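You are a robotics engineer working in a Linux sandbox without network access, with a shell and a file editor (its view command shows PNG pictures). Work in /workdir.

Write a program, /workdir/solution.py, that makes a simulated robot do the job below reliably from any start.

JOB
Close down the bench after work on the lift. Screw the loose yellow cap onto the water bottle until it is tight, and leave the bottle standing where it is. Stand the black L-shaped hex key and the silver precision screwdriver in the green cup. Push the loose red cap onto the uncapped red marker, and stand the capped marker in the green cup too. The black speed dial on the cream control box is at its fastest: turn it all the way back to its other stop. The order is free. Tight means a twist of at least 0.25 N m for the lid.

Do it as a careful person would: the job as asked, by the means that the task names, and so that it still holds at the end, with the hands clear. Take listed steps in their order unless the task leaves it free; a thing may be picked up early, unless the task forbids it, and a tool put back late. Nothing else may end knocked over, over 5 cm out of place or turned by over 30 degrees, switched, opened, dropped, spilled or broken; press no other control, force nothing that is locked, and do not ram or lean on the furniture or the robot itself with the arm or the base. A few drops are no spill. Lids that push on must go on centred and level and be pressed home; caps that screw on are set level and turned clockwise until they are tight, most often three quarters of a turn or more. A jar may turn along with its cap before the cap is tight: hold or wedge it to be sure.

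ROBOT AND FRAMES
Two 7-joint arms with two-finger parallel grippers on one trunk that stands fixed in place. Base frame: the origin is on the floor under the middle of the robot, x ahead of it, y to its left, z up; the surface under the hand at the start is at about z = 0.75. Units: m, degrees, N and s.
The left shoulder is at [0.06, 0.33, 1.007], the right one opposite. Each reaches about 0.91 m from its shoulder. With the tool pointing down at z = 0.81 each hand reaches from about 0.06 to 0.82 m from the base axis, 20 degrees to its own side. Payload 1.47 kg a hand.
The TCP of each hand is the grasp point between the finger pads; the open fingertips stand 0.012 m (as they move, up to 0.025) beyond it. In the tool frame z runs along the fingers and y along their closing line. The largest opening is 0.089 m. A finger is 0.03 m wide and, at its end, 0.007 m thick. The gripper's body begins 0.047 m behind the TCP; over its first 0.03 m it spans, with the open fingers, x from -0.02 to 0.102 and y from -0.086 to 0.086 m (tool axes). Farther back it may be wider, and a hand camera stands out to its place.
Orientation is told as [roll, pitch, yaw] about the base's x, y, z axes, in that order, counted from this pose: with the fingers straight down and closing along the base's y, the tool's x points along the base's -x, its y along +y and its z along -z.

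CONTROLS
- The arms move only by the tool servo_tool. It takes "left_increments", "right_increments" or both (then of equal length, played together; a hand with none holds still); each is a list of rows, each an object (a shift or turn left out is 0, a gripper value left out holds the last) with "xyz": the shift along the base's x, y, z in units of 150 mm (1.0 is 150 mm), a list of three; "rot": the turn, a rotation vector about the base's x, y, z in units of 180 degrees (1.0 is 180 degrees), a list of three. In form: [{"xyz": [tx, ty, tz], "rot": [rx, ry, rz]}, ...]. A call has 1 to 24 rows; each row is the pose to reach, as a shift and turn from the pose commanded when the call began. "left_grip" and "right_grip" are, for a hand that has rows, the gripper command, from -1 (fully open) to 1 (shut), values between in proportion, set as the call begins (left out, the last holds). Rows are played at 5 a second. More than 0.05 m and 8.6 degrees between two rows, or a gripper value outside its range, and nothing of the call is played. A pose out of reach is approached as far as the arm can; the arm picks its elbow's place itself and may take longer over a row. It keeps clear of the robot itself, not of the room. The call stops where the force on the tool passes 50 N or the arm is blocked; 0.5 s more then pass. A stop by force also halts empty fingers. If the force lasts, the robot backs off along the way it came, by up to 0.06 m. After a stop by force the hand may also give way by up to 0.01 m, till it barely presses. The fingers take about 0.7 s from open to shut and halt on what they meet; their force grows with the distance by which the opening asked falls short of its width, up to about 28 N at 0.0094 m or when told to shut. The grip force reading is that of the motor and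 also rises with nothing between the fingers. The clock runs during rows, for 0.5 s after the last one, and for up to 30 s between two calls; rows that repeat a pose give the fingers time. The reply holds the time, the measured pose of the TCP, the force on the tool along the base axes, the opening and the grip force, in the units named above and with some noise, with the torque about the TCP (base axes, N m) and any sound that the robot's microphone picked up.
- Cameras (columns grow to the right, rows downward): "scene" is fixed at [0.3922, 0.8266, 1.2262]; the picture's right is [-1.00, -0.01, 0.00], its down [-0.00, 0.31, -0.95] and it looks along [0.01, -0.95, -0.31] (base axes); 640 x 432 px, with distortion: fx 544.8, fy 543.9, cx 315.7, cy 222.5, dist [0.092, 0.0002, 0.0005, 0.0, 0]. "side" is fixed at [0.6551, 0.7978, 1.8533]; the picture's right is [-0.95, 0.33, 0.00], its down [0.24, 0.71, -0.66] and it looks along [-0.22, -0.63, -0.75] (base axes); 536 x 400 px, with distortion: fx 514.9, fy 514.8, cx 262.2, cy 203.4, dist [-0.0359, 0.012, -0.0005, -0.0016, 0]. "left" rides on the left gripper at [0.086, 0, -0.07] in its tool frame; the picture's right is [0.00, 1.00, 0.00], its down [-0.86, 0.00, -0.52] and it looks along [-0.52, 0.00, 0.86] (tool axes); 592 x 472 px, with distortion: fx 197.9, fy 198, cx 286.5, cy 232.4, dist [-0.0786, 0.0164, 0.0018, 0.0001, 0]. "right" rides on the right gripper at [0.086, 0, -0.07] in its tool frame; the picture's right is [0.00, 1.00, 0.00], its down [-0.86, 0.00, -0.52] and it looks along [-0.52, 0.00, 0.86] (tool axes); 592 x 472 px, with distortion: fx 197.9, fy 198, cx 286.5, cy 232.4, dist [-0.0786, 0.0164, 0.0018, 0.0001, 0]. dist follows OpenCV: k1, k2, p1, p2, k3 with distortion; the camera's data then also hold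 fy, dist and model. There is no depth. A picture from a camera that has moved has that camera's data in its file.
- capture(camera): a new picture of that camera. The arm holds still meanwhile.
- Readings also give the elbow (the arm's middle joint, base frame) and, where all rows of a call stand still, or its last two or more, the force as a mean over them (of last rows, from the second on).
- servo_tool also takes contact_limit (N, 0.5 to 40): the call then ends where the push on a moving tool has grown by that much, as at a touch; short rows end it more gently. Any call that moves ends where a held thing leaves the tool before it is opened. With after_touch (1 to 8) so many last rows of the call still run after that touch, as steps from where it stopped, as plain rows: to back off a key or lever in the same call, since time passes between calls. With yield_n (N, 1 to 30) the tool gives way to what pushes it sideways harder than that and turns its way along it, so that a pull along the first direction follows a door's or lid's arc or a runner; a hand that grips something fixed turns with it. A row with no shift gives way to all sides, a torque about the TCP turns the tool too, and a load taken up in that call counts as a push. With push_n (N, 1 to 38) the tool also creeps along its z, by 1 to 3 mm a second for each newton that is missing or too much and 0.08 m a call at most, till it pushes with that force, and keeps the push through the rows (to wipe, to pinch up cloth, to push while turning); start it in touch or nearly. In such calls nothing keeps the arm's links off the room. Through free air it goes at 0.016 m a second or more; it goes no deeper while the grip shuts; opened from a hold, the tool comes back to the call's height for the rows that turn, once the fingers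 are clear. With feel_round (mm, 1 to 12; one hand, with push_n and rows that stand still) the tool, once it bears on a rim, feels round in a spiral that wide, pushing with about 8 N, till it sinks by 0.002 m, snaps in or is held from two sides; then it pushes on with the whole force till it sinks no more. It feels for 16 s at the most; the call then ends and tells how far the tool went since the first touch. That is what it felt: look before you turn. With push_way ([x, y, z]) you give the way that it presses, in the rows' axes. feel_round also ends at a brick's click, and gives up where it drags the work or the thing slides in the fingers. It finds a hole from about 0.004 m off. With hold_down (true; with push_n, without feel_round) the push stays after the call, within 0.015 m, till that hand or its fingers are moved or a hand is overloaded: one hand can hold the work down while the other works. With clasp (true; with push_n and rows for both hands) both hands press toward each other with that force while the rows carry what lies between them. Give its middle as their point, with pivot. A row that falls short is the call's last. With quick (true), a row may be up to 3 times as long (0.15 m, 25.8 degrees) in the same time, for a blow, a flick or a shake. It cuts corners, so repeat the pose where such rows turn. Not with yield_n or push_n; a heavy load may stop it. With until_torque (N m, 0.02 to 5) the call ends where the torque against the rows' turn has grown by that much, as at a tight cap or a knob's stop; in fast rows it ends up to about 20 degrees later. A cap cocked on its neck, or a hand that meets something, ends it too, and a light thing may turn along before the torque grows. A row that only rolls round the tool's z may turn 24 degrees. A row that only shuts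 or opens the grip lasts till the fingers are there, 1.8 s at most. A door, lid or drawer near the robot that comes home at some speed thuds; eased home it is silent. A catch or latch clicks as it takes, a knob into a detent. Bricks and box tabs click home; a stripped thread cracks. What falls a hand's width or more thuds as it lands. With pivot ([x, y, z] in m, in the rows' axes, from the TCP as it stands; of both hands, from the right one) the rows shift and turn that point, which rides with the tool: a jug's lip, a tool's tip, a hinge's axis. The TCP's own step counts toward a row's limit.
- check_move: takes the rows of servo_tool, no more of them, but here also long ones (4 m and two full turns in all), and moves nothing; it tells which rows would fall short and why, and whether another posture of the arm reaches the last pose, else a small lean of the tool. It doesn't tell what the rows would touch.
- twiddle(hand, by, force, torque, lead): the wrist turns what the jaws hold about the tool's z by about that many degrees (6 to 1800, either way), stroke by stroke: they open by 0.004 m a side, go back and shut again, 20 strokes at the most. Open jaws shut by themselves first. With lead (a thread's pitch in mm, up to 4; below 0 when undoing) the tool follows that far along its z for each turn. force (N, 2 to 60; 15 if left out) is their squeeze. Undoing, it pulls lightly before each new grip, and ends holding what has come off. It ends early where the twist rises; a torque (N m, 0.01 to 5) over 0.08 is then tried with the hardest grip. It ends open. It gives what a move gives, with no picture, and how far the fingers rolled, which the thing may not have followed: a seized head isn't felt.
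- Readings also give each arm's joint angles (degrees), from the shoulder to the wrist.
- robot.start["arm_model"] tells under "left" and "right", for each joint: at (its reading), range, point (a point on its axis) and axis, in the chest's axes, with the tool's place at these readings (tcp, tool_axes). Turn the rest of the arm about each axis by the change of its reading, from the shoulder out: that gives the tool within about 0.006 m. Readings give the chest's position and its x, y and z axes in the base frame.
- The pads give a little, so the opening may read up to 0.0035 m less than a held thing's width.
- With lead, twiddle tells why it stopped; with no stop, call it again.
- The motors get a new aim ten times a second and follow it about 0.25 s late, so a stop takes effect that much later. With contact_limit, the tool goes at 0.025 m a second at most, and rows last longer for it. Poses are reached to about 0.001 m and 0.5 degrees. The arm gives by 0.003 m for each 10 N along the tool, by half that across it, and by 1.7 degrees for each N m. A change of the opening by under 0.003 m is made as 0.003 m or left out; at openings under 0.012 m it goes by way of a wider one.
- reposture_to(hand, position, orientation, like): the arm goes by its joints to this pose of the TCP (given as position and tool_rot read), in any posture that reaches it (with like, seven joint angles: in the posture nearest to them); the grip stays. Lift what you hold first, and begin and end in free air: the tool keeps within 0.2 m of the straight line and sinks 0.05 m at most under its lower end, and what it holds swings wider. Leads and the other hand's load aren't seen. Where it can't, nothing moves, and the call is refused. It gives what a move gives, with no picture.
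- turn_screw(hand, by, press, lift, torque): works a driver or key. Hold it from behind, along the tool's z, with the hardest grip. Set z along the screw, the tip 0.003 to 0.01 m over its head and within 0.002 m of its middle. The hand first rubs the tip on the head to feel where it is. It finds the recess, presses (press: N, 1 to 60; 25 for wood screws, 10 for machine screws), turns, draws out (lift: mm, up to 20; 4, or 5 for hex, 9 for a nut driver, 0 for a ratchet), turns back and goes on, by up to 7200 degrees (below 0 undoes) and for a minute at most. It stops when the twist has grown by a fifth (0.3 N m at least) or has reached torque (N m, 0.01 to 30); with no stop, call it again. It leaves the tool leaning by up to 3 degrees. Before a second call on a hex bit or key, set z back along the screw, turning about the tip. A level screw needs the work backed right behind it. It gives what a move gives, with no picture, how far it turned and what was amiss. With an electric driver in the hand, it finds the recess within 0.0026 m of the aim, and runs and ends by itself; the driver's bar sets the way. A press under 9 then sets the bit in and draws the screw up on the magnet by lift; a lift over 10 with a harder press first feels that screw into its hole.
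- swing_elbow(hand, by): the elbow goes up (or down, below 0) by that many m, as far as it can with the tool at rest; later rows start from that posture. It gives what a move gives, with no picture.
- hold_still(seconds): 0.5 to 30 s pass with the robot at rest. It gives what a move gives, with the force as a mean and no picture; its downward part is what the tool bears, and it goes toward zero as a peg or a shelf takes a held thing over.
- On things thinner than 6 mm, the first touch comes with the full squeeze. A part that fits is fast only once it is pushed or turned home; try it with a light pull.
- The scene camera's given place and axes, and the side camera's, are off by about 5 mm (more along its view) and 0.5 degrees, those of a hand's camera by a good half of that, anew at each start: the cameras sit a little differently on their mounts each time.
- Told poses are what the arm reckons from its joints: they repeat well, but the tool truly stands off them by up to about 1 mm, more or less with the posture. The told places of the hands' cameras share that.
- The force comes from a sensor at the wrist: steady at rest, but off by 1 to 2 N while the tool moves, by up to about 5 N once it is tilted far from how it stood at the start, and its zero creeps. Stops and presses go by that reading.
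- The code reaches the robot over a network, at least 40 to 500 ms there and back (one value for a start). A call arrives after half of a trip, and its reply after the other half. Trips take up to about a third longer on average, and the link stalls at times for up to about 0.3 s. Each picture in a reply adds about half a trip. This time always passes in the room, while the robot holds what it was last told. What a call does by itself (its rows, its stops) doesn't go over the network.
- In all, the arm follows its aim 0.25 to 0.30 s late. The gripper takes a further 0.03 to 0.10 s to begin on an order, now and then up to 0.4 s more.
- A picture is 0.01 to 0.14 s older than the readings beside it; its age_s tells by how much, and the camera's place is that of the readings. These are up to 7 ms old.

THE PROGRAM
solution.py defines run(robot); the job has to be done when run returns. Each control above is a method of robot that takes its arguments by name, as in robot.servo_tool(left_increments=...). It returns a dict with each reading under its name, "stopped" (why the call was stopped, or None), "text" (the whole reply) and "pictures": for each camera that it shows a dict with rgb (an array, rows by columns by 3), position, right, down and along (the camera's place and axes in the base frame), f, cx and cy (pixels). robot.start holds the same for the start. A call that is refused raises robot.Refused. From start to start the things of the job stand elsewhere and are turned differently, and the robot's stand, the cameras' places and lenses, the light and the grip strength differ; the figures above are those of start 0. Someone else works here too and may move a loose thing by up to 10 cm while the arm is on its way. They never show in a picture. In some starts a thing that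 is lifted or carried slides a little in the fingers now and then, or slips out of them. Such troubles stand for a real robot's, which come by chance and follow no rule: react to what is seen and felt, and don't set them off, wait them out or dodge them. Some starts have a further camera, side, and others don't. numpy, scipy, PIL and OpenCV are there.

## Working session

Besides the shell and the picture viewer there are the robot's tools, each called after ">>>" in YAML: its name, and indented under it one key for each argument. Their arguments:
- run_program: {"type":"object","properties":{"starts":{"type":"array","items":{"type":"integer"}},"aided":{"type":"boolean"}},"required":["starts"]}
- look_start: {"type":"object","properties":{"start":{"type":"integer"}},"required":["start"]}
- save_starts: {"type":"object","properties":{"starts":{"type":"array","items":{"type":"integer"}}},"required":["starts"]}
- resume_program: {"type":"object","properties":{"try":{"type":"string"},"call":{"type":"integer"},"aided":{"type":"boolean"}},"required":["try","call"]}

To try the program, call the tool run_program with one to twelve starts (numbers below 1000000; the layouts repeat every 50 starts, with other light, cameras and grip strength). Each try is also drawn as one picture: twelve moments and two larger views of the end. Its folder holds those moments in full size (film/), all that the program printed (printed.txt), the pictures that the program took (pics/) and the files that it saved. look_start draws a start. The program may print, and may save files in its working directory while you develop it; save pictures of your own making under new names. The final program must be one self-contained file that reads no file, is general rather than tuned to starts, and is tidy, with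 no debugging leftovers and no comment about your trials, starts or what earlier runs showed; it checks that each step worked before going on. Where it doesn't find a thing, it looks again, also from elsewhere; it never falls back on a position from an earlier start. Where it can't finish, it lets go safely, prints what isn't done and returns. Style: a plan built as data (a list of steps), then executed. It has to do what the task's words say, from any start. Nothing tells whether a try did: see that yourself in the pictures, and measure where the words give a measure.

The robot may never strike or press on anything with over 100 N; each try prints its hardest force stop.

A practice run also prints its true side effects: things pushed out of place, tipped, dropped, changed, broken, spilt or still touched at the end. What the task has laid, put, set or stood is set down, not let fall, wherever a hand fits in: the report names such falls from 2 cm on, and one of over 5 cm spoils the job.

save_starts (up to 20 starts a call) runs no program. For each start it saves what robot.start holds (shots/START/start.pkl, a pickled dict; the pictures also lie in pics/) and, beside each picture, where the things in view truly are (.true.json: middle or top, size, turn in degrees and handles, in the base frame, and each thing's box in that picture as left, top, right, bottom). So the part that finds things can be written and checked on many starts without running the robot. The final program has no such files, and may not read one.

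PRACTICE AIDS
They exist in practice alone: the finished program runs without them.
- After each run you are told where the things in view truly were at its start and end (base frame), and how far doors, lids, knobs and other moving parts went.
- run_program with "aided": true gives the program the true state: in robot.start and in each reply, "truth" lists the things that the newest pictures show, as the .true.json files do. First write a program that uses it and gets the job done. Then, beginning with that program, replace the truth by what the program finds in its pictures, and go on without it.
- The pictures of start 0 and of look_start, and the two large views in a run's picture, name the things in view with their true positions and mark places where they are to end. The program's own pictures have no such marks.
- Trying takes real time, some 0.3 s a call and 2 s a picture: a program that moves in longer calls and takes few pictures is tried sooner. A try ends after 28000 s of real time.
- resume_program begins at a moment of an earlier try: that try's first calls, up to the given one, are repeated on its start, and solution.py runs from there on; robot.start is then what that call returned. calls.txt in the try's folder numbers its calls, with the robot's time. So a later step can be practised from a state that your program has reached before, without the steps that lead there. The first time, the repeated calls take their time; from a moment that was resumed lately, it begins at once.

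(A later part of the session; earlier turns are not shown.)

View /workdir/dev/m.png

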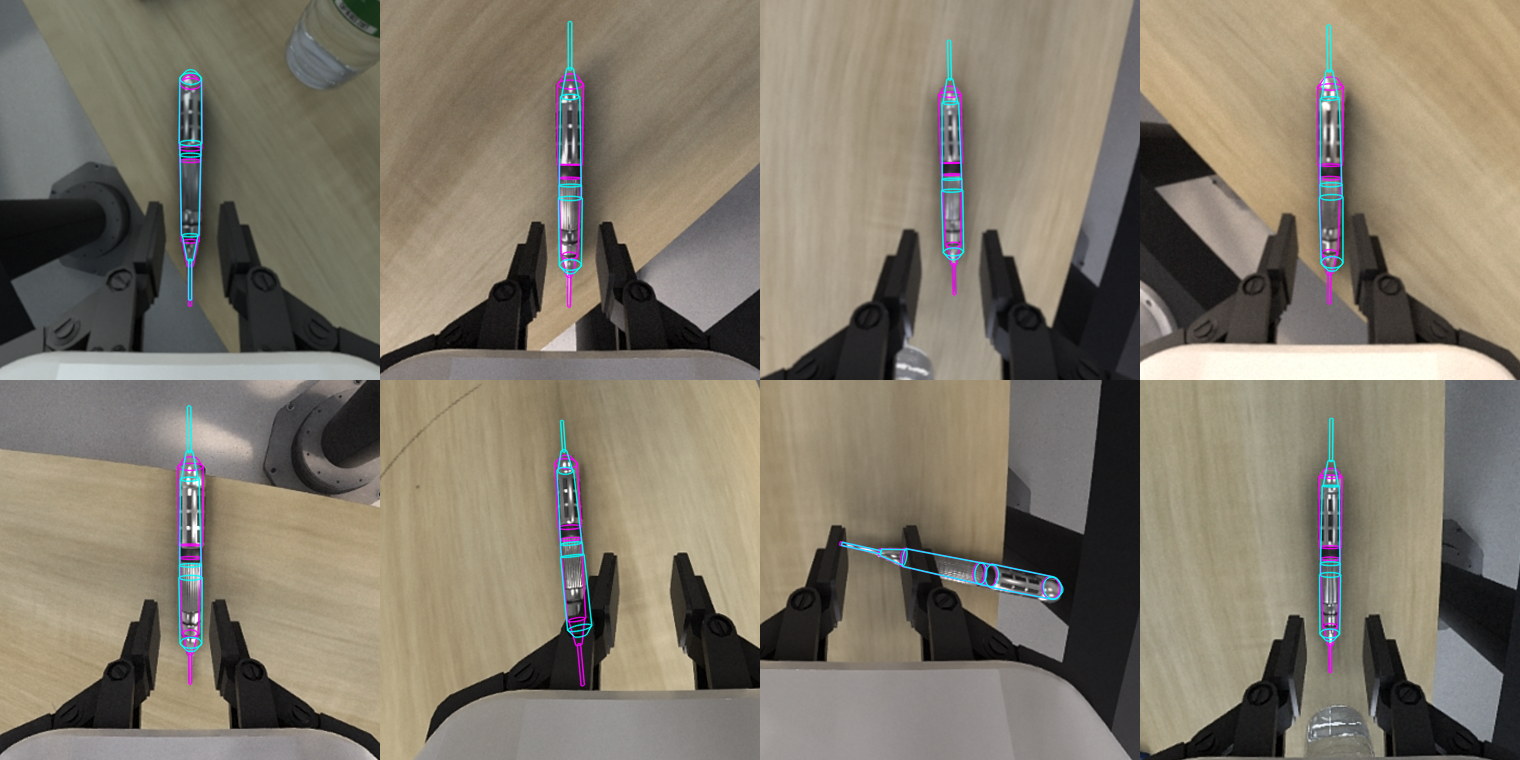

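```bash
cd /workdir && wc -l src/*.py && cat src/c_vision.py
```

```text
   234 src/a_geometry.py
   114 src/b_shapes.py
   542 src/c_vision.py
   233 src/d_motion.py
   335 src/e_bench.py
   268 src/f_handling.py
   668 src/g_job.py
  2394 total


# ---------------------------------------------------------------- pictures

BENCH = (0.2, 0.92, -0.62, 0.62)        # the part of the bench that is searched: x from, to, y from, to
WITHIN_REACH = 0.9                      # from the base axis
WOOD = np.array([1.1, 1.0, 0.78])       # the hue of the bench top, to which each picture is balanced
GREY_CUES = ("pale", "label", "steel", "clutter")
NOISE = 0.6                             # of a cue in one pixel, allowing for the errors that neighbours share


def ramp(value, zero, one):
    return np.clip((value - zero) / (one - zero), 0.0, 1.0).astype(np.float32)


def disc(size):
    return cv2.getStructuringElement(cv2.MORPH_ELLIPSE, (size, size))


def through_lens(picture, points):
    """Pixels of points that are given in the camera's own axes."""
    depth = np.maximum(points[..., 2], 0.005)
    x, y = np.clip(points[..., 0] / depth, -3, 3), np.clip(points[..., 1] / depth, -3, 3)
    k1, k2, p1, p2, k3 = picture.get("dist", np.zeros(5))
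    r2 = x * x + y * y
    radial = 1 + r2 * (k1 + r2 * (k2 + r2 * k3))
    u = x * radial + 2 * p1 * x * y + p2 * (r2 + 2 * x * x)
    v = y * radial + p1 * (r2 + 2 * y * y) + 2 * p2 * x * y
    fx, fy = picture["f"], picture.get("fy", picture["f"])
    return np.stack([fx * u + picture["cx"] - 0.5, fy * v + picture["cy"] - 0.5], -1)


def told_camera(picture):
    return frame(picture["position"], picture["along"], picture["right"])


def sample(image, pixels):
    return ndimage.map_coordinates(image, [pixels[..., 1], pixels[..., 0]], order=1)


def paint(canvas, pixels, value):
    hull = cv2.convexHull(np.round(np.clip(pixels, -4000, 4000) * 16).astype(np.int32))
    cv2.fillConvexPoly(canvas, hull, value, shift=4)


def area_of(pixels):
    return cv2.contourArea(cv2.convexHull(pixels.astype(np.float32)))


# Edges of a finger's outline: from, to (x, y outward of the pad, z from the tip) and which way is outside.
FINGER_EDGES = np.array([[(0.009, 0.0007, 0), (-0.009, 0.0007, 0), (0, -1, 1)],
                         [(-0.0157, 0.0007, -0.006), (-0.0157, 0.0007, -0.028), (-1, -1, 0)],
                         [(0.016, 0.007, -0.004), (0.016, 0.007, -0.010), (0, 1, 0)],
                         [(0.016, 0.008, -0.021), (0.016, 0.008, -0.032), (0, 1, 0)],
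                         [(0.014, 0.0037, 0), (0.014, 0.0057, 0), (0, 0, 1)]])


def find_mount(pictures, mount, opening):
    """Corrects a hand camera's place in the tool frame by where its pictures show the open fingers."""
    start, end, outward = np.swapaxes(FINGER_EDGES, 0, 1)
    edge = np.linspace(start, end, 8) + (0, opening / 2, fingertip(opening))
    points, along, outward = (np.concatenate([a, a * (1, -1, 1)]).reshape(-1, 3)
                              for a in np.broadcast_arrays(edge, unit(end - start), outward))

    def pixels(shift, nudge=0.0):
        return through_lens(pictures[0], (points + nudge - mount[:3, 3] - shift[..., None, :]) @ mount[:3, :3])

    zero = np.zeros(3)
    normal = unit(pixels(zero, 1e-4 * along) - pixels(zero))[:, ::-1] * (1, -1)
    normal *= np.sign(np.sum(normal * (pixels(zero, 1e-4 * outward) - pixels(zero)), 1))[:, None]
    grey = np.max([picture["rgb"].mean(2) for picture in pictures], 0)
    shifts = np.array(list(itertools.product(np.arange(-0.01, 0.0101, 0.001), repeat=3)))
    tried = pixels(shifts)
    contrast = sample(np.sqrt(grey), tried + 1.5 * normal) - sample(np.sqrt(grey), tried - 1.5 * normal)
    shift = shifts[contrast.sum(1).argmax()]
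    across = np.arange(-3, 3.01, 0.25)
    for _ in range(2):
        profile = sample(grey, pixels(shift)[:, None] + across[:, None] * normal[:, None])
        dark, light = profile[:, :3].mean(1, keepdims=True), profile[:, -3:].mean(1, keepdims=True)
        covered = np.clip((light - profile) / np.maximum(light - dark, 1), 0, 1).sum(1, keepdims=True)
        found = pixels(shift) + (across[0] + 0.25 * (covered - 0.5)) * normal
        sharp = (light - dark)[:, 0] > 30
        shift = least_squares(lambda s: np.r_[np.sum((pixels(s) - found) * normal, 1) * sharp / 0.3, s / 0.004],
                              shift, loss="soft_l1", x_scale=1e-3).x
    return shifted(mount, shift)


def gripper_outlines(opening):
    """Convex pieces, in the tool frame, that cover what the hand hides from its own camera."""
    tip, half = fingertip(opening), opening / 2
    sections = [[(0.0, tip), (0.0085, tip), (0.0085, tip - 0.04), (0.0, tip - 0.04)],
                [(0.008, tip - 0.011), (0.0125, tip - 0.011), (0.0125, tip - 0.04), (0.008, tip - 0.04)],
                [(-0.003, tip - 0.04), (0.015, tip - 0.036), (0.043, tip - 0.06), (0.06 - half, -0.09),
                 (0.01 - half, -0.055)]]
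    pieces = [np.array([(x, s * (half + y), z) for x in (-width, width) for y, z in section])
              for s in (-1, 1) for section, width in zip(sections, (0.016, 0.01, 0.0155))]
    return pieces + [np.array([(x, s * 0.053, z) for s in (-1, 1) for x, z in
                               ((-0.02, -0.046), (0.023, -0.046), (0.034, -0.08), (0.04, -0.11), (-0.02, -0.11))])]


class View:
    """One picture with its camera's pose, its colour cues and the pixels in which they can be trusted."""

    def __init__(self, picture, camera, wood=WOOD, other_arm=()):
        self.picture, self.camera, self.inverse = picture, camera, np.linalg.inv(camera)
        self.rgb = picture["rgb"].astype(np.float32)
        self.unique, self.seen, self.backed = np.ones((3,) + self.rgb.shape[:2], np.uint8)
        self.wood, self.other_arm, self.maps = wood, other_arm, None

    def project(self, points):
        return through_lens(self.picture, points @ self.inverse[:3, :3].T + self.inverse[:3, 3])

    def depth(self, points):
        return (points - self.camera[:3, 3]) @ self.camera[:3, 2]

    def cover(self, pieces):
        mask = np.zeros_like(self.seen)
        for piece in pieces:
            if self.depth(piece).max() > 0.01:
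                paint(mask, self.project(piece), 1)
        return mask

    def hiding(self, alike=(), before=(), behind=()):
        """A copy of this view that allows for pieces like the thing sought, before it or behind it.

        A colour counts even where it may be hidden, but its absence does not; what is behind spoils only grey cues.
        """
        view = copy.copy(self)
        alike, before, behind = (1 - cv2.dilate(self.cover(pieces), np.ones((5, 5), np.uint8))
                                 for pieces in (alike, before, behind))
        view.unique, view.seen, view.backed = self.unique & alike, self.seen & alike & before, self.backed & behind
        return view

    def unglared(self, cue):
        """A copy of this view in which streaks of glare amid the cue have that cue too."""
        view, layer = copy.copy(self), self.cues()[cue]
        streaks = ramp(self.rgb[..., 0], 244, 252) * cv2.morphologyEx(layer, cv2.MORPH_CLOSE, disc(15))
        view.maps = {**self.maps, cue: np.maximum(layer, streaks)}
        return view

    def back_with(self, top):
        """Notes where the bench top, a convex outline, is the background: grey things stand out only there."""
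        picture, (rows, columns) = self.picture, self.seen.shape
        pixels = np.stack(np.meshgrid(np.arange(2.0, columns, 4), np.arange(2.0, rows, 4)), -1)
        lens = np.array([[picture["f"], 0, picture["cx"]], [0, picture.get("fy", picture["f"]), picture["cy"]], Z])
        rays = cv2.undistortPoints(pixels.reshape(-1, 1, 2), lens, np.array(picture.get("dist", np.zeros(5)), float))
        rays = np.pad(rays[:, 0], ((0, 0), (0, 1)), constant_values=1.0) @ self.camera[:3, :3].T
        spots = self.camera[:3, 3] + rays * ((TABLE - self.camera[2, 3]) / np.minimum(rays[:, 2:], -1e-6))
        inside = np.maximum(inset(top, spots), -0.1).reshape(pixels.shape[:2])
        self.backed = (cv2.resize(inside, (columns, rows)) > 0.001).astype(np.uint8)

    def trusted(self, cue):
        if cue in GREY_CUES:
            return (self.seen & self.backed).astype(np.float32)
        return (self.seen | self.unique & (self.cues()[cue] > 0.6) if cue else self.seen).astype(np.float32)

    def at_points(self, cue, points):
        """The cue, or with None the colour, where a grid of points is seen, and how far it is trusted there."""
        pixels = self.project(points).astype(np.float32)
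        trusted = cv2.remap(self.trusted(cue), pixels, None, cv2.INTER_LINEAR) * (self.depth(points) > 0.02)
        return cv2.remap(self.cues()[cue] if cue else self.rgb, pixels, None, cv2.INTER_LINEAR), trusted

    def wood_colour(self):
        """The hue of the bench top in this picture, or the one given if little of the bench is seen."""
        colours, seen = self.at_points(None, level_grid((0.33, 0.8, -0.45, 0.5), TABLE, 0.008))
        r, g, b = colours[seen > 0.9].T + 1
        woody = (r > g) & (g > b) & (r < 1.35 * g) & (b > 0.5 * g) & (r > 1.15 * b) & (g > 50) & (r < 252)
        if woody.sum() > 150:
            return np.array([np.median(r[woody] / g[woody]), 1.0, np.median(b[woody] / g[woody])])
        return self.wood

    def cues(self):
        """For each colour cue, how surely each pixel has it."""
        if self.maps is None:
            self.wood = self.wood_colour()
            r, g, b = np.moveaxis(self.rgb / (self.wood / WOOD).astype(np.float32), 2, 0)
            maps = {"red": ramp((r - g - abs(g - b)) / (r + 15), 0.08, 0.45),
                    "yellow": ramp((b + 8) / (np.minimum(r, g) + 8), 0.72, 0.48) * ramp(r / (g + 1), 0.85, 1.0),
                    "green": ramp((g - np.maximum(r, b)) / (g + 12), 0.04, 0.24),
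                    "blue": ramp((b - r) / (b + 25), 0.15, 0.35) * ramp(b / (g + 1), 1.0, 1.15)}
            maps["yellow"] *= ramp(g / (r + 1), 0.5, 0.62)
            plain = 1 - np.max(list(maps.values()), 0)
            glare = ramp(self.rgb[..., 0], 244, 252)
            grey = ramp((b + 6) / (r + 6), 0.79, 0.91) * plain
            woody = np.minimum(plain, 1 - grey * (1 - glare)) * self.seen * (g > 45) + 1e-4
            light = (g + 1) / (cv2.blur(woody * (g + 1), (41, 41)) / cv2.blur(woody, (41, 41)))
            dark = np.maximum(ramp(light, 0.86, 0.52), ramp(g, 45, 25)) * plain
            maps["pale"] = grey * ramp(light, 0.45, 0.7) * (1 - glare * ramp(self.rgb[..., 2], 250, 238))
            maps["label"] = np.maximum(maps["pale"], maps["green"])
            maps["steel"] = np.maximum(grey * (1 - glare), dark)
            maps["clutter"] = np.max([maps["steel"], maps["pale"], 1 - plain], 0)
            self.maps = maps
        return self.maps


def level_grid(region, height, step):
    x, y = np.meshgrid(np.arange(region[0], region[1], step), np.arange(region[2], region[3], step))
    return np.stack([x, y, np.full_like(x, height)], -1)


def inset(outline, points):
    """How far the points lie, seen from above, inside a convex counterclockwise outline."""
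    inward = unit(np.roll(outline, -1, 0) - outline)[:, ::-1] * (-1, 1)
    return (points[..., :2] @ inward.T - np.sum(outline * inward, 1)).min(-1)


def pieces_of(name, T):
    return [apply(T, part.outline) for part in SHAPES[name].parts]


# ---------------------------------------------------------------- finding things

class Patch:
    """The bit of a view round a thing, in which drawings of the thing are compared with the cues."""
    FINE = 4

    def __init__(self, view, shape, T, blur):
        self.view, self.shape, self.blur = view, shape, blur
        points = apply(T, np.concatenate([part.outline for part in shape.parts if part.cue]))
        pixels = view.project(points)
        self.step = int(np.sqrt(np.prod(np.minimum(np.ptp(pixels, axis=0), 400)) / 9000)) + 1
        margin = (3 * blur + 4) * self.step
        self.low = np.maximum(pixels.min(0) - margin, 0).astype(int)
        self.size = ((np.minimum(pixels.max(0) + margin, view.seen.shape[::-1]) - self.low) // self.step).astype(int)
        self.pixel = self.step * view.depth(points.mean(0)) / view.picture["f"]
        self.usable = self.size.min() > 6 and view.depth(points).min() > 0.015
        if self.usable:
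            seen = np.array([self.cut(view.trusted(cue)) for cue in shape.cues])
            self.seen, drawn = seen * (1 - self.draw(T, shape.cues + ["clear"])[-1]), self.draw(T, shape.cues)
            reach = np.ones((2 * int(2 * blur + 2) + 1,) * 2, np.uint8)
            self.near = np.array([cv2.dilate((layer > 0).astype(np.uint8), reach) > 0 for layer in drawn])
            self.cues = self.smooth([self.cut(view.cues()[cue]) for cue in shape.cues])
            outlines = [[view.project(apply(T, part.outline)) for part in shape.parts if part.cue == cue]
                        for cue in shape.cues]
            whole = [min(sum(map(area_of, parts)), area_of(np.concatenate(parts))) for parts in outlines]
            self.shares = np.minimum((drawn * seen).sum((1, 2)) * self.step ** 2 / np.maximum(whole, 1.0), 1.0)
            self.share = self.shares.mean()
            self.usable = self.share > 0.12

    def cut(self, image):
        (u, v), (w, h) = self.low, self.size * self.step
        return cv2.resize(image[v:v + h, u:u + w], tuple(self.size), interpolation=cv2.INTER_AREA)

    def smooth(self, layers):
        return np.array([cv2.GaussianBlur(layer, (0, 0), self.blur) for layer in layers * self.seen]) * self.near

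    def draw(self, T, cues):
        canvas = np.zeros(self.size[::-1] * self.FINE, np.uint8)
        parts = [part for part in self.shape.parts if part.cue in cues]
        eye = at(np.linalg.inv(T), self.view.camera[:3, 3])
        for part in sorted(parts, key=lambda part: -np.linalg.norm(part.outline.mean(0) - eye)):
            pixels = self.view.project(apply(T, part.outline))
            paint(canvas, (pixels - self.low + 0.5) * self.FINE / self.step - 0.5, cues.index(part.cue) + 1)
        return np.array([cv2.resize((canvas == k + 1).astype(np.float32), tuple(self.size),
                                    interpolation=cv2.INTER_AREA) for k in range(len(cues))])

    def misfit(self, T):
        return (self.smooth(self.draw(T, self.shape.cues)) - self.cues)[self.near]

    def slack(self, T):
        """How the misfit changes with the likely errors of each cue's spread and strength."""
        drawn = self.draw(T, self.shape.cues)
        spread = np.hypot(*np.gradient(drawn, axis=(1, 2))) * (0.7 / self.step + 0.0007 / self.pixel)
        alone = np.eye(len(drawn))[:, :, None, None]
        return np.stack([self.smooth(change)[self.near] for change in (*(alone * spread), *(alone * 0.2 * drawn))], 1)

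    def overlaps(self, T):
        """For each cue, what drawing and picture have in common over their union, a pixel's shift allowed."""
        drawn = self.smooth(self.draw(T, self.shape.cues))
< truncated lines 279-306 >
...  for patch in patches_of(shape, T, views, 1.6))


def refine(shape, T, views, shifts, spins=(), about=None, blurs=(3.0, 1.6, 0.8)):
    """Fits a pose to the views. The shifts and spins (round about) are the errors that it is likely to have.

    Besides, each view may see the thing shifted by the error of its own camera.
    """
    about = shape.middle if about is None else about
    centre, lever = at(T, about), np.linalg.norm(shape.outline - about, axis=1).max()
    twists = block_diag(np.reshape(shifts, (-1, 3)), np.reshape(spins, (-1, 3)))
    count, amounts, seeing = len(twists), np.zeros(len(twists) + 3 * len(views)), []
    for k, view in enumerate(views):
        sight = centre - view.camera[:3, 3]
        axes, distance = frame(centre, sight, view.camera[:3, 0])[:3, :3].T, np.linalg.norm(sight)
        pixel = distance / view.picture["f"]
        across, along = np.hypot(0.7 * pixel, 0.0005), np.hypot(2 * pixel * distance / lever, 0.002)
        effects = np.pad(twists, ((0, 3 * len(views)), (0, 0)))
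        effects[count + 3 * k:count + 3 * k + 3, :3] = axes * [[across], [across], [along]]
        probes = block_diag(axes * [[1], [1], [distance / lever]], unit(np.reshape(spins, (-1, 3))) / lever)
        seeing.append((view, effects, probes))

    def moved(twist):
        return pose(centre + twist[:3], Rotation.from_rotvec(twist[3:]).as_matrix()) @ pose(-centre) @ T

    def judge(tried):
        misfit = np.concatenate([patch.misfit(moved(tried @ effects)) for patch, effects in patches]) / NOISE
        excused = slack.T @ misfit
        return misfit, misfit @ misfit - excused @ excuse @ excused + tried @ tried

    for blur in blurs:
        patches, slopes, slacks, in_pixels = [], [], [], []
        for view, effects, probes in seeing:
            twist = amounts @ effects
            patch = Patch(view, shape, moved(twist), blur)
            if patch.usable:
                patches.append((patch, effects))
                in_pixels.append(effects @ np.linalg.pinv(patch.pixel * probes))
                changes = [patch.misfit(moved(twist + half)) - patch.misfit(moved(twist - half))
                           for half in 0.5 * patch.pixel * probes]
                slopes.append((in_pixels[-1] @ changes).T / NOISE)
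                slacks.append(patch.slack(moved(twist)) / NOISE)
        if not patches:
            break
        slack = block_diag(*slacks)
        J = np.hstack([np.vstack(slopes), slack])
        excuse, solver = (np.linalg.inv(M.T @ M + np.eye(M.shape[1])) for M in (slack, J))
        (misfit, cost), stride = judge(amounts), 2 * blur
        for _ in range(7):
            step = -(solver @ (J.T @ misfit + np.pad(amounts, (0, slack.shape[1]))))[:len(amounts)]
            pixels = np.abs(step @ np.hstack(in_pixels)).max() + 1e-9
            tried = amounts + step * min(1.0, stride / pixels)
            new_misfit, new_cost = judge(tried)
            if new_cost < cost:
                amounts, misfit, cost = tried, new_misfit, new_cost
            else:
                stride = min(stride, pixels) / 3
            if min(stride, pixels) < 0.05 * blur:
                break
    return moved(amounts[:count] @ twists)


def guesses(shape, rest, views, region, top, count):
    """Likely poses in the region, from plans of the cues that are searched with plans of the thing.

    They lie on the bench top within reach; steel keeps away from its ends, where dark things look like steel.
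    """
    step = 0.0025
    centred = shifted(rest, -at(rest, shape.middle) * (1, 1, 0))
    half = int(np.linalg.norm(apply(centred, shape.outline)[:, :2], axis=1).max() / step) + 5
    poses = turn(Z, np.arange(0, 360, 7.5 if shape.has_heading(rest) else 360)) @ centred
    scores = 1.0
    for cue in shape.cues:
        outlines = [part.outline for part in shape.parts if part.cue == cue]
        grid = level_grid(region, apply(rest, np.concatenate(outlines))[:, 2].mean(), step)
        values, trusted = np.swapaxes([view.at_points(cue, grid) for view in views], 0, 1)
        plan = cv2.GaussianBlur((values * trusted).sum(0) / np.maximum(trusted.sum(0), 0.7), (0, 0), 0.8)
        layers = []
        for T in poses:
            inside = np.zeros((2 * half + 1,) * 2, np.uint8)
            for outline in outlines:
                paint(inside, apply(T, outline)[:, :2] / step + half, 1)
            around = cv2.dilate(inside, np.ones((9, 9), np.uint8)) - cv2.dilate(inside, np.ones((3, 3), np.uint8))
            kernel = inside / inside.sum() - (1.8 if cue == "steel" else 1.0) * around / around.sum()
            layers.append(cv2.filter2D(plan, -1, kernel.astype(np.float32), borderType=cv2.BORDER_CONSTANT))
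        scores = scores * np.maximum(layers, 0.0)
    room = np.minimum(*(inset(top, grid + side * 0.025 * ("steel" in shape.cues) * Y) for side in (-1, 1)))
    best, found = scores.max(0) * (room > -0.005) * (np.hypot(*grid.T[:2]).T < WITHIN_REACH), []
    while len(found) < count and best.max() > 0.03 ** len(shape.cues):
        row, column = np.unravel_index(best.argmax(), best.shape)
        found.append(shifted(poses[scores[:, row, column].argmax()], grid[row, column] * (1, 1, 0)))
        cv2.circle(best, (int(column), int(row)), 12, 0.0, -1)
    return found


def settle_on_bench(shape, T, views, known=False):
    """The resting pose near T that fits the views best, and its match. A known thing may have its telltale hidden."""
    views = best_views(shape, T, views)
    T = refine(shape, T, views, (0.02 * X, 0.02 * Y), [0.3 * Z] * shape.has_heading(T))
    match = match_of(shape, T, views)
    if shape.telltale and (not known or any(patch.share > 0.3 for patch in patches_of(shape.telltale, T, views, 0.9))):
        match = np.sqrt(match * match_of(shape.telltale, T, views))
    return T, match


def end_for_end(shape, T):
    return turned(T, at(T, shape.spheres[:, :3].mean(0)), T[:3, 0] if abs(T[2, 2]) > 0.9 else Z, 180.0)


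def banding(shape, T, views):
    """How well, up to 1, the views show the thing's dark bands within a centimetre of where this pose has them."""
    along, fits = np.arange(-0.004, 0.136, 0.001), [0.0]
    dark = sum(((along > low) & (along < high) for low, high in shape.bands), 0.0 * along)
    for view in best_views(shape, T, views) if shape.bands else []:
        aside = unit(np.cross(T[:3, 2], T[:3, 3] - view.camera[:3, 3]))
        strip = T[:3, 3] + along[:, None] * T[:3, 2] + np.linspace(-0.004, 0.004, 7)[:, None, None] * aside
        colours, seen = view.at_points(None, strip)
        shade, wanted = (ndimage.gaussian_filter1d(line, 1.0) - ndimage.gaussian_filter1d(line, 10.0)
                         for line in (-np.log(colours.mean((0, 2)) + 10), dark))
        shade = unit(shade * (seen.min(0) > 0.5))
        fits.append(max(shade @ unit(np.roll(wanted, shift)) for shift in range(-10, 11)))
    return max(fits)


def search(name, views, top, earlier, region=BENCH, last=None):
    """The pose at which the thing rests on the bench top, or None. Its last pose and an upright one are favoured.

    What the earlier views show as well was there when the thing was not, and only resembles it. With no last pose,
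    the thing has to be in sight in more than one view.
    """
    shape = SHAPES[name]
    fits = [] if last is None else [(*settle_on_bench(shape, last, views, known=True), 0.06)]
    for rest in shape.rests if not fits or fits[0][1] < 0.7 else []:
        starts = guesses(shape, rest, views, region, top, 8)
        starts.sort(key=lambda T: -match_of(shape, T, best_views(shape, T, views), 1.5))
        fits += [(*settle_on_bench(shape, T, views), 0.0) for T in starts[:4 - len(shape.rests)]]
    fits = [fit for fit in fits if fit[2] or not is_there(shape, fit[0], earlier, 0.45 * fit[1])]
    if last is None:
        fits = [fit for fit in fits if sum(patch.shares.min() for patch in patches_of(shape, fit[0], views, 0.9)) > 1.4]
    T, match, _ = max(fits, key=lambda fit: fit[1] + fit[2] - 0.1 * shape.has_heading(fit[0]), default=(None, 0.0, 0.0))
    if match > 0.3 and shape.round and shape.has_heading(T):
        other, other_match = settle_on_bench(shape, end_for_end(shape, T), views)
        by_bands = banding(shape, other, views) - banding(shape, T, views)
        if other_match + 0.5 * by_bands > match + 0.03 * (last is not None):
            T, match = other, other_match
    return T if match >= max(shape.least_match, shape.least_first_match * (last is None)) else None


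def hollowness(view, T, height, radius):
    """How much darker the middle of a round thing's end is than its rim."""
    rings = heading(np.arange(0.0, 360.0, 10.0)) * radius * np.array([0.2, 0.45, 0.78, 0.84, 0.9])[:, None, None]
    light = sample(view.rgb[..., 0], view.project(apply(T, rings + height * Z)))
    return 1 - np.median(light[:2]) / (np.median(light[2:].max(0)) + 1)


def seen_aside(view, T, stretch, radius, aside):
    """How far toward aside the view shows a red stretch of a round thing from its axis; None if it is not plain."""
    across, shifts = np.arange(-0.018, 0.018, 0.0002), np.arange(-0.005, 0.005, 0.00005)
    grid = apply(T, np.linspace(*stretch, 8)[:, None] * Z)[:, None] + across[:, None] * aside
    slope = ndimage.gaussian_filter1d(view.at_points("red", grid)[0].mean(0), 4.0, order=1)
    rise, fall = np.interp(shifts - radius, across, slope), -np.interp(shifts + radius, across, slope)
    best = (rise + fall).argmax()
    return shifts[best] if min(rise[best], fall[best]) > 0.02 else None


def cup_evidence(view, cup):
    """For each pixel, how much speaks for something thin and dark, something pale, and something red in the cup."""
    cues, wall = view.cues(), SHAPES["cup"].outline
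    mouth, floor, middle = (view.cover([apply(cup, wall[(wall[:, 2] > 0) == at_rim] * (scale, scale, 1))])
                            for at_rim, scale in ((True, 0.94), (False, 1.12), (False, 0.68)))
    crease, outside = floor - middle, view.backed & 1 - view.cover([apply(cup, wall * (1.1, 1.1, 1))])
    if not (mouth.any() and floor.any()):
        return np.zeros((3,) + mouth.shape)
    r, g, b = np.moveaxis(np.log(cv2.GaussianBlur(view.rgb.astype(np.float32), (0, 0), 0.9) + 6), 2, 0)
    pale = ramp(r - np.median(r[mouth > 0]), 0.2, 0.6) * (1 - 0.7 * cues["green"])
    glare = cv2.dilate((pale > 0.5).astype(np.uint8), disc(3))
    darker, greyer = (cv2.morphologyEx(layer, cv2.MORPH_BLACKHAT, disc(11))
                      for layer in (np.where(glare, np.median(g[floor > 0]), g), g - (r + b) / 2))
    dark = 2 * np.maximum(ramp(darker, 0.07, 0.2) * (1 - glare), ramp(greyer, 0.1, 0.25)) - 1
    busy = ramp(cv2.blur(cv2.morphologyEx(g, cv2.MORPH_GRADIENT, disc(3)), (5, 5)), 0.12, 0.3)
    pale = 2 * np.where(mouth, np.maximum(pale, busy * (0.5 - 0.25 * crease)), cues["clutter"]) - (1 - 0.8 * floor)
    not_red = 1 - cv2.dilate(cues["red"], np.ones((5, 5)))
    return view.seen * np.array([np.minimum(dark, 1 - 0.8 * crease) * mouth * not_red,
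                                 pale * (mouth | outside) * not_red, 2 * cues["red"] - 1])


def explained(shape, poses, view, evidence):
    """For each pose of a thing in the cup, the sum of the evidence under its drawing, and the sum of its size."""
    parts = sorted((part for part in shape.parts if part.cue != "clear"),
                   key=lambda part: at(poses[0], part.outline.mean(0))[2])
    outlines = [view.project(apply(poses, part.outline[::3])) for part in parts]
    corners = np.concatenate(outlines, 1).reshape(-1, 2)
    (u, v), (right, bottom) = np.clip([corners.min(0), corners.max(0) + 2], 0, view.seen.shape[::-1]).astype(int)
    layers, sums = evidence[:, v:bottom, u:right], []
    for pieces in zip(*outlines):
        canvas = np.zeros(layers.shape[1:], np.uint8)
        for part, piece in zip(parts, pieces):
            paint(canvas, piece - (u, v), 1 + (part.cue == "red"))
        under = np.concatenate([layers[0][canvas == 1], layers[1][canvas == 2]])
        sums.append((under.sum(), abs(under).sum()))
    return np.array(sums).T


def find_bench_top(views):
    """The convex outline of the bare wood in front of the robot; the things on it can part it into pieces."""
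    grid = level_grid((0.1, 1.2, -1.0, 1.0), TABLE, 0.005)
    clutter, trusted = np.swapaxes([view.at_points("clutter", grid) for view in views], 0, 1)
    wood = (np.sum(np.where(clutter < 0.3, 1, -2) * (trusted > 0.9), 0) > 0).astype(np.uint8)
    labels, count = ndimage.label(cv2.morphologyEx(wood, cv2.MORPH_OPEN, np.ones((7, 7), np.uint8)))
    sizes = np.bincount(labels[abs(grid[..., 1]) < 0.5], minlength=count + 1)[1:]
    large = np.isin(labels, 1 + np.flatnonzero(sizes > 0.04 * sizes.max()))
    hull = cv2.convexHull(grid[large][:, :2].astype(np.float32))
    return cv2.approxPolyDP(hull, 0.004, True)[:, 0].astype(float)


def find_clutter(views):
    """Points that fill whatever else stands on the bench: the places through which no view sees bare wood."""
    grid = level_grid(BENCH, TABLE, 0.006)
    tops = np.full(grid.shape[:2], -1.0, np.float32)
    for height in np.arange(0.004, 0.22, 0.008):
        clutter, trusted = np.swapaxes([view.at_points("clutter", grid + height * Z) for view in views], 0, 1)
        solid = ((trusted > 0.9).sum(0) >= 3) & (np.where(trusted > 0.9, clutter, 1.0).min(0) > 0.45)
        tops[cv2.morphologyEx(solid.astype(np.uint8), cv2.MORPH_OPEN, np.ones((2, 2), np.uint8)) > 0] = height
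    tops = cv2.dilate(tops, np.ones((3, 3), np.uint8))
    return np.concatenate([grid[tops >= height] + height * Z for height in np.arange(0.0035, 0.22, 0.008)])


def fence_of(top):
    """Points over the left and right ends of the bare bench top, beyond which anything may stand."""
    feet = np.concatenate([np.linspace(a, b, 2 + int(np.linalg.norm(b - a) / 0.012))
                           for a, b in zip(top, np.roll(top, -1, 0)) if abs(b - a)[0] > 0.5 * abs(b - a)[1]])
    feet = np.pad(feet[(abs(feet[:, 1]) > 0.5) & (feet[:, 0] < BENCH[1])], ((0, 0), (0, 1)))
    return np.concatenate([feet + (TABLE + height) * Z for height in np.arange(0.0, 0.25, 0.012)])


def dial_angle(box, view):
    """Where the dial's white pointer stands, in degrees from the middle of its swing."""
    along, across = np.meshgrid(np.linspace(0.004, 0.011, 8), (-0.0027, -0.0005, 0.0005, 0.0027))
    strip = np.stack([along, across, np.full_like(along, DIAL_TOP)], -1).reshape(-1, 3)
    angles = np.arange(-50.0, 50.5, 1.0)
    nudges = np.pad(list(itertools.product(np.arange(-0.0012, 0.0013, 0.0003), repeat=2)), ((0, 0), (0, 1)))
    points = apply(box @ pose(nudges)[:, None] @ turn(Z, angles), strip)
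    light = sample(view.rgb.mean(2) * view.seen, view.project(points)).reshape(points.shape[:2] + along.shape)
    contrast = (light[:, :, 1:3].mean(2) - light[:, :, ::3].max(2)).mean(-1)
    contrast = (contrast * np.exp(-np.sum(nudges ** 2, 1) / 0.003 ** 2)[:, None]).max(0)
    return angles[contrast.argmax()] if contrast.max() > 12 else None
```

```bash
cd /workdir && cat dev/t5.py dev/sdlib.py && cat src/b_shapes.py
```

```text
exec(open('dev/sdlib.py').read()); sh=SHAPES['screwdriver']; out=[]; bad=0
for (r,n,v,true,top),(T,m,R,mr,B,mb) in zip(sdset(),load('dev/sdfits.pkl')):
    out.append([banding(sh,P,[v]) for P in (T,R,B)])
    for last in (T,R):
        F=search('screwdriver',[v],top,[],near(last,'screwdriver'),last)
        if F is None or F[:3,2]@true[:3,2]<0.9: print('wrong',r,n,F is None,np.round(out[-1],2))
o=np.array(out); print('true',np.percentile(o[:,0],[0,2,10,50]).round(2),'reversed',np.percentile(o[:,1],[50,90,100]).round(2),'back',np.percentile(o[:,2],[0,2,10,50]).round(2),'margin',np.percentile(o[:,2]-o[:,1],[0,2,10,50]).round(2))
exec(open('dev/off.py').read())
def sdset():
    out=[]
    for r,n,d,true,top in load('dev/sdset.pkl'):
        v=View.__new__(View); v.__dict__.update(d); v.rgb=v.rgb.astype(np.float32); v.maps={k:x.astype(np.float32) for k,x in v.maps.items()}; out.append((r,n,v,true,top))
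    return out


# ---------------------------------------------------------------- what the things look like

@dataclass
class Part:
    """A convex piece of a thing: its colour cue, the points of its outline and spheres that fill it."""
    cue: str
    outline: np.ndarray
    spheres: np.ndarray


def drum(cue, low, high, radius, top_radius=None, place=np.eye(4), hollow=False):
    top_radius = radius if top_radius is None else top_radius
    circle = heading(np.arange(0.0, 360.0, 15.0 if radius < 0.02 else 7.5))
    rings = np.linspace((low, radius), (high, top_radius), 2 + int((high - low) / 0.005))
    wall = circle * rings[:, None, 1:] + Z * rings[:, None, :1]
    if hollow:
        spheres = np.pad(wall.reshape(-1, 3), ((0, 0), (0, 1)))
    elif radius < 0.01:
        inset = np.minimum(rings[:, 1] * 0.8, (high - low) / 2)
        spheres = np.pad(np.stack([np.clip(rings[:, 0], low + inset, high - inset), rings[:, 1]], 1), ((0, 0), (2, 0)))
    else:
        spheres = np.pad(np.concatenate([wall[:, ::2] * (k, k, 1) for k in (0.3, 0.65, 1.0)], 1).reshape(-1, 3),
                         ((0, 0), (0, 1)))
    return Part(cue, apply(place, wall[[0, -1]].reshape(-1, 3)), moved_spheres(place, spheres))


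def block(cue, xs, ys, zs):
    lattice = [np.linspace(a, b, 2 + int((b - a) / 0.007)) for a, b in (xs, ys, zs)]
    return Part(cue, np.array(list(itertools.product(xs, ys, zs))), np.array(list(itertools.product(*lattice, [0.0]))))


@dataclass
class Shape:
    """A thing in its own frame, z along its axis.

    Parts without a cue are solid but are not compared; where a clear or glossy part is, the picture tells nothing.
    """
    parts: list
    rests: list                 # the poses in which it can rest on the bench at the origin
    least_match: float = 0.5
    least_first_match: float = 0.0      # where it was not known to be
    round: bool = True
    telltale: object = None     # the pieces of it without which it is something else
    bands: tuple = ()           # the stretches of its axis on which it is dark all round

    def __post_init__(self):
        self.outline = np.concatenate([part.outline for part in self.parts])
        self.spheres = np.concatenate([part.spheres for part in self.parts])
        self.middle = (self.outline.min(0) + self.outline.max(0)) / 2
        self.cues = sorted({part.cue for part in self.parts} - {"", "clear"})

    def has_heading(self, T):
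        return not self.round or bool(abs(T[2, 2]) < 0.9)


def lying(radius, side=Y):
    return frame((0, 0, TABLE + radius), X, side)


UPRIGHT = pose((0, 0, TABLE))
CUP_HEIGHT, CUP_FLOOR, CUP_FOOT, CUP_RIM = 0.1, 0.003, 0.027, 0.0365
BOTTLE_RADIUS, BOTTLE_HEIGHT = 0.032, 0.213
LID_RADIUS, LID_HEIGHT, LID_LOOSE, LID_TIGHT = 0.016, 0.013, 0.2065, 0.2035
PEN_RADIUS, NECK_RADIUS, BARREL_END, NECK_END, MARKER_LENGTH, CAP_LENGTH = 0.009, 0.006, 0.089, 0.108, 0.118, 0.046
CAP_END = BARREL_END + CAP_LENGTH
KEY_LENGTH, KEY_ARM, KEY_RADIUS = 0.0925, 0.0335, 0.0028
DRIVER_LENGTH, DRIVER_RADIUS = 0.166, 0.0083
PANEL, KEY_TOP, DIAL_TOP, DIAL_WIDTH, DIAL_SWING = 0.045, 0.0535, 0.065, 0.007, 35.0

BARREL = [drum("red", 0.0, 0.009, PEN_RADIUS), drum("pale", 0.009, 0.059, PEN_RADIUS),
          drum("red", 0.059, 0.064, PEN_RADIUS), drum("pale", 0.064, BARREL_END, PEN_RADIUS)]
NIB = [drum("red", BARREL_END, NECK_END, NECK_RADIUS), drum("red", NECK_END, MARKER_LENGTH, 0.0018)]
BOTTLE = [drum("", 0.0, 0.135, BOTTLE_RADIUS), drum("", 0.135, 0.196, BOTTLE_RADIUS, 0.013),
          drum("label", 0.02, 0.145, BOTTLE_RADIUS - 0.002)]
NECK = [drum("yellow", 0.1976, 0.2018, 0.0152), drum("clear", 0.2018, BOTTLE_HEIGHT, 0.0135)]
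LID = [drum("yellow", 0.0, 0.0105, 0.0157), drum("yellow", 0.0105, LID_HEIGHT, 0.0157, 0.0138)]
DRIVER = [drum("steel", 0.0, 0.005, 0.0045, 0.008), drum("steel", 0.005, 0.0555, DRIVER_RADIUS),
          drum("steel", 0.0555, 0.0645, 0.0077), drum("steel", 0.0645, 0.1215, 0.0075, 0.0062),
          drum("steel", 0.1215, 0.1385, 0.0055, 0.0022), drum("steel", 0.1385, DRIVER_LENGTH, 0.0011)]
STOP_BUTTON = pose((0.0598, 0, 0))

SHAPES = {
    "cup": Shape([drum("green", 0.0, CUP_HEIGHT, CUP_FOOT, CUP_RIM, hollow=True)], [UPRIGHT], 0.5),
    "bottle": Shape(BOTTLE + NECK, [UPRIGHT], 0.22),
    "neck": Shape(NECK, [UPRIGHT], 0.45),
    "closed bottle": Shape(BOTTLE + [drum("yellow", 0.198, LID_TIGHT + LID_HEIGHT, LID_RADIUS)], [UPRIGHT], 0.4),
    "box": Shape([block("", (-0.02, 0.103), (-0.028, 0.148), (0.0, PANEL)),
                  block("", (-0.001, 0.027), (0.113, 0.128), (PANEL, 0.056)),
                  block("", (0.023, 0.041), (0.033, 0.051), (PANEL, KEY_TOP)),
                  block("yellow", (-0.0063, 0.0117), (0.033, 0.051), (PANEL, KEY_TOP)),
                  block("blue", (-0.0063, 0.0117), (0.0666, 0.0846), (PANEL, KEY_TOP)),
                  block("green", (0.023, 0.041), (0.0666, 0.0846), (PANEL, KEY_TOP)),
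                  drum("yellow", PANEL - 0.0005, PANEL, 0.0225, place=STOP_BUTTON),
                  drum("red", PANEL, 0.065, 0.0075, place=STOP_BUTTON),
                  drum("red", 0.065, 0.075, 0.0175, 0.016, place=STOP_BUTTON),
                  drum("", 0.075, 0.082, 0.016, 0.01, place=STOP_BUTTON)], [UPRIGHT], 0.35, round=False),
    "lid": Shape(LID, [UPRIGHT, lying(LID_RADIUS)], least_first_match=0.72),
    "lid in hand": Shape(LID + [drum("clear", LID_HEIGHT - 0.0005, LID_HEIGHT, 0.0138)], []),
    "cap": Shape([drum("red", 0.0, CAP_LENGTH, PEN_RADIUS)], [UPRIGHT, lying(PEN_RADIUS)]),
    "marker": Shape(BARREL + NIB, [lying(PEN_RADIUS)], 0.42),
    "capped marker": Shape(BARREL + [drum("red", BARREL_END, CAP_END, PEN_RADIUS),
                                     drum("clear", CAP_END - 0.0005, CAP_END, PEN_RADIUS)], [lying(PEN_RADIUS)], 0.42),
    "key": Shape([drum("steel", 0.003, KEY_LENGTH, KEY_RADIUS),
                  drum("steel", 0.003, KEY_ARM, KEY_RADIUS, place=turn(Y, 90.0))],
                 [lying(KEY_RADIUS), lying(KEY_RADIUS, -Y)], 0.55, round=False,
                 telltale=Shape([drum("clear", -0.005, KEY_LENGTH, 0.007),
                                 drum("steel", 0.007, KEY_ARM, KEY_RADIUS, place=turn(Y, 90.0))], [])),
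    "screwdriver": Shape(DRIVER, [lying(0.0085)], 0.54, bands=((0.0555, 0.0645), (0.1095, 0.1125), (0.1195, 0.1225)),
                         telltale=Shape([drum("pale", 0.002, 0.0555, 0.0075),
                                         drum("pale", 0.0645, 0.1215, 0.007, 0.006),
                                         drum("pale", 0.1215, 0.1385, 0.0055, 0.0022)], [])),
}
```

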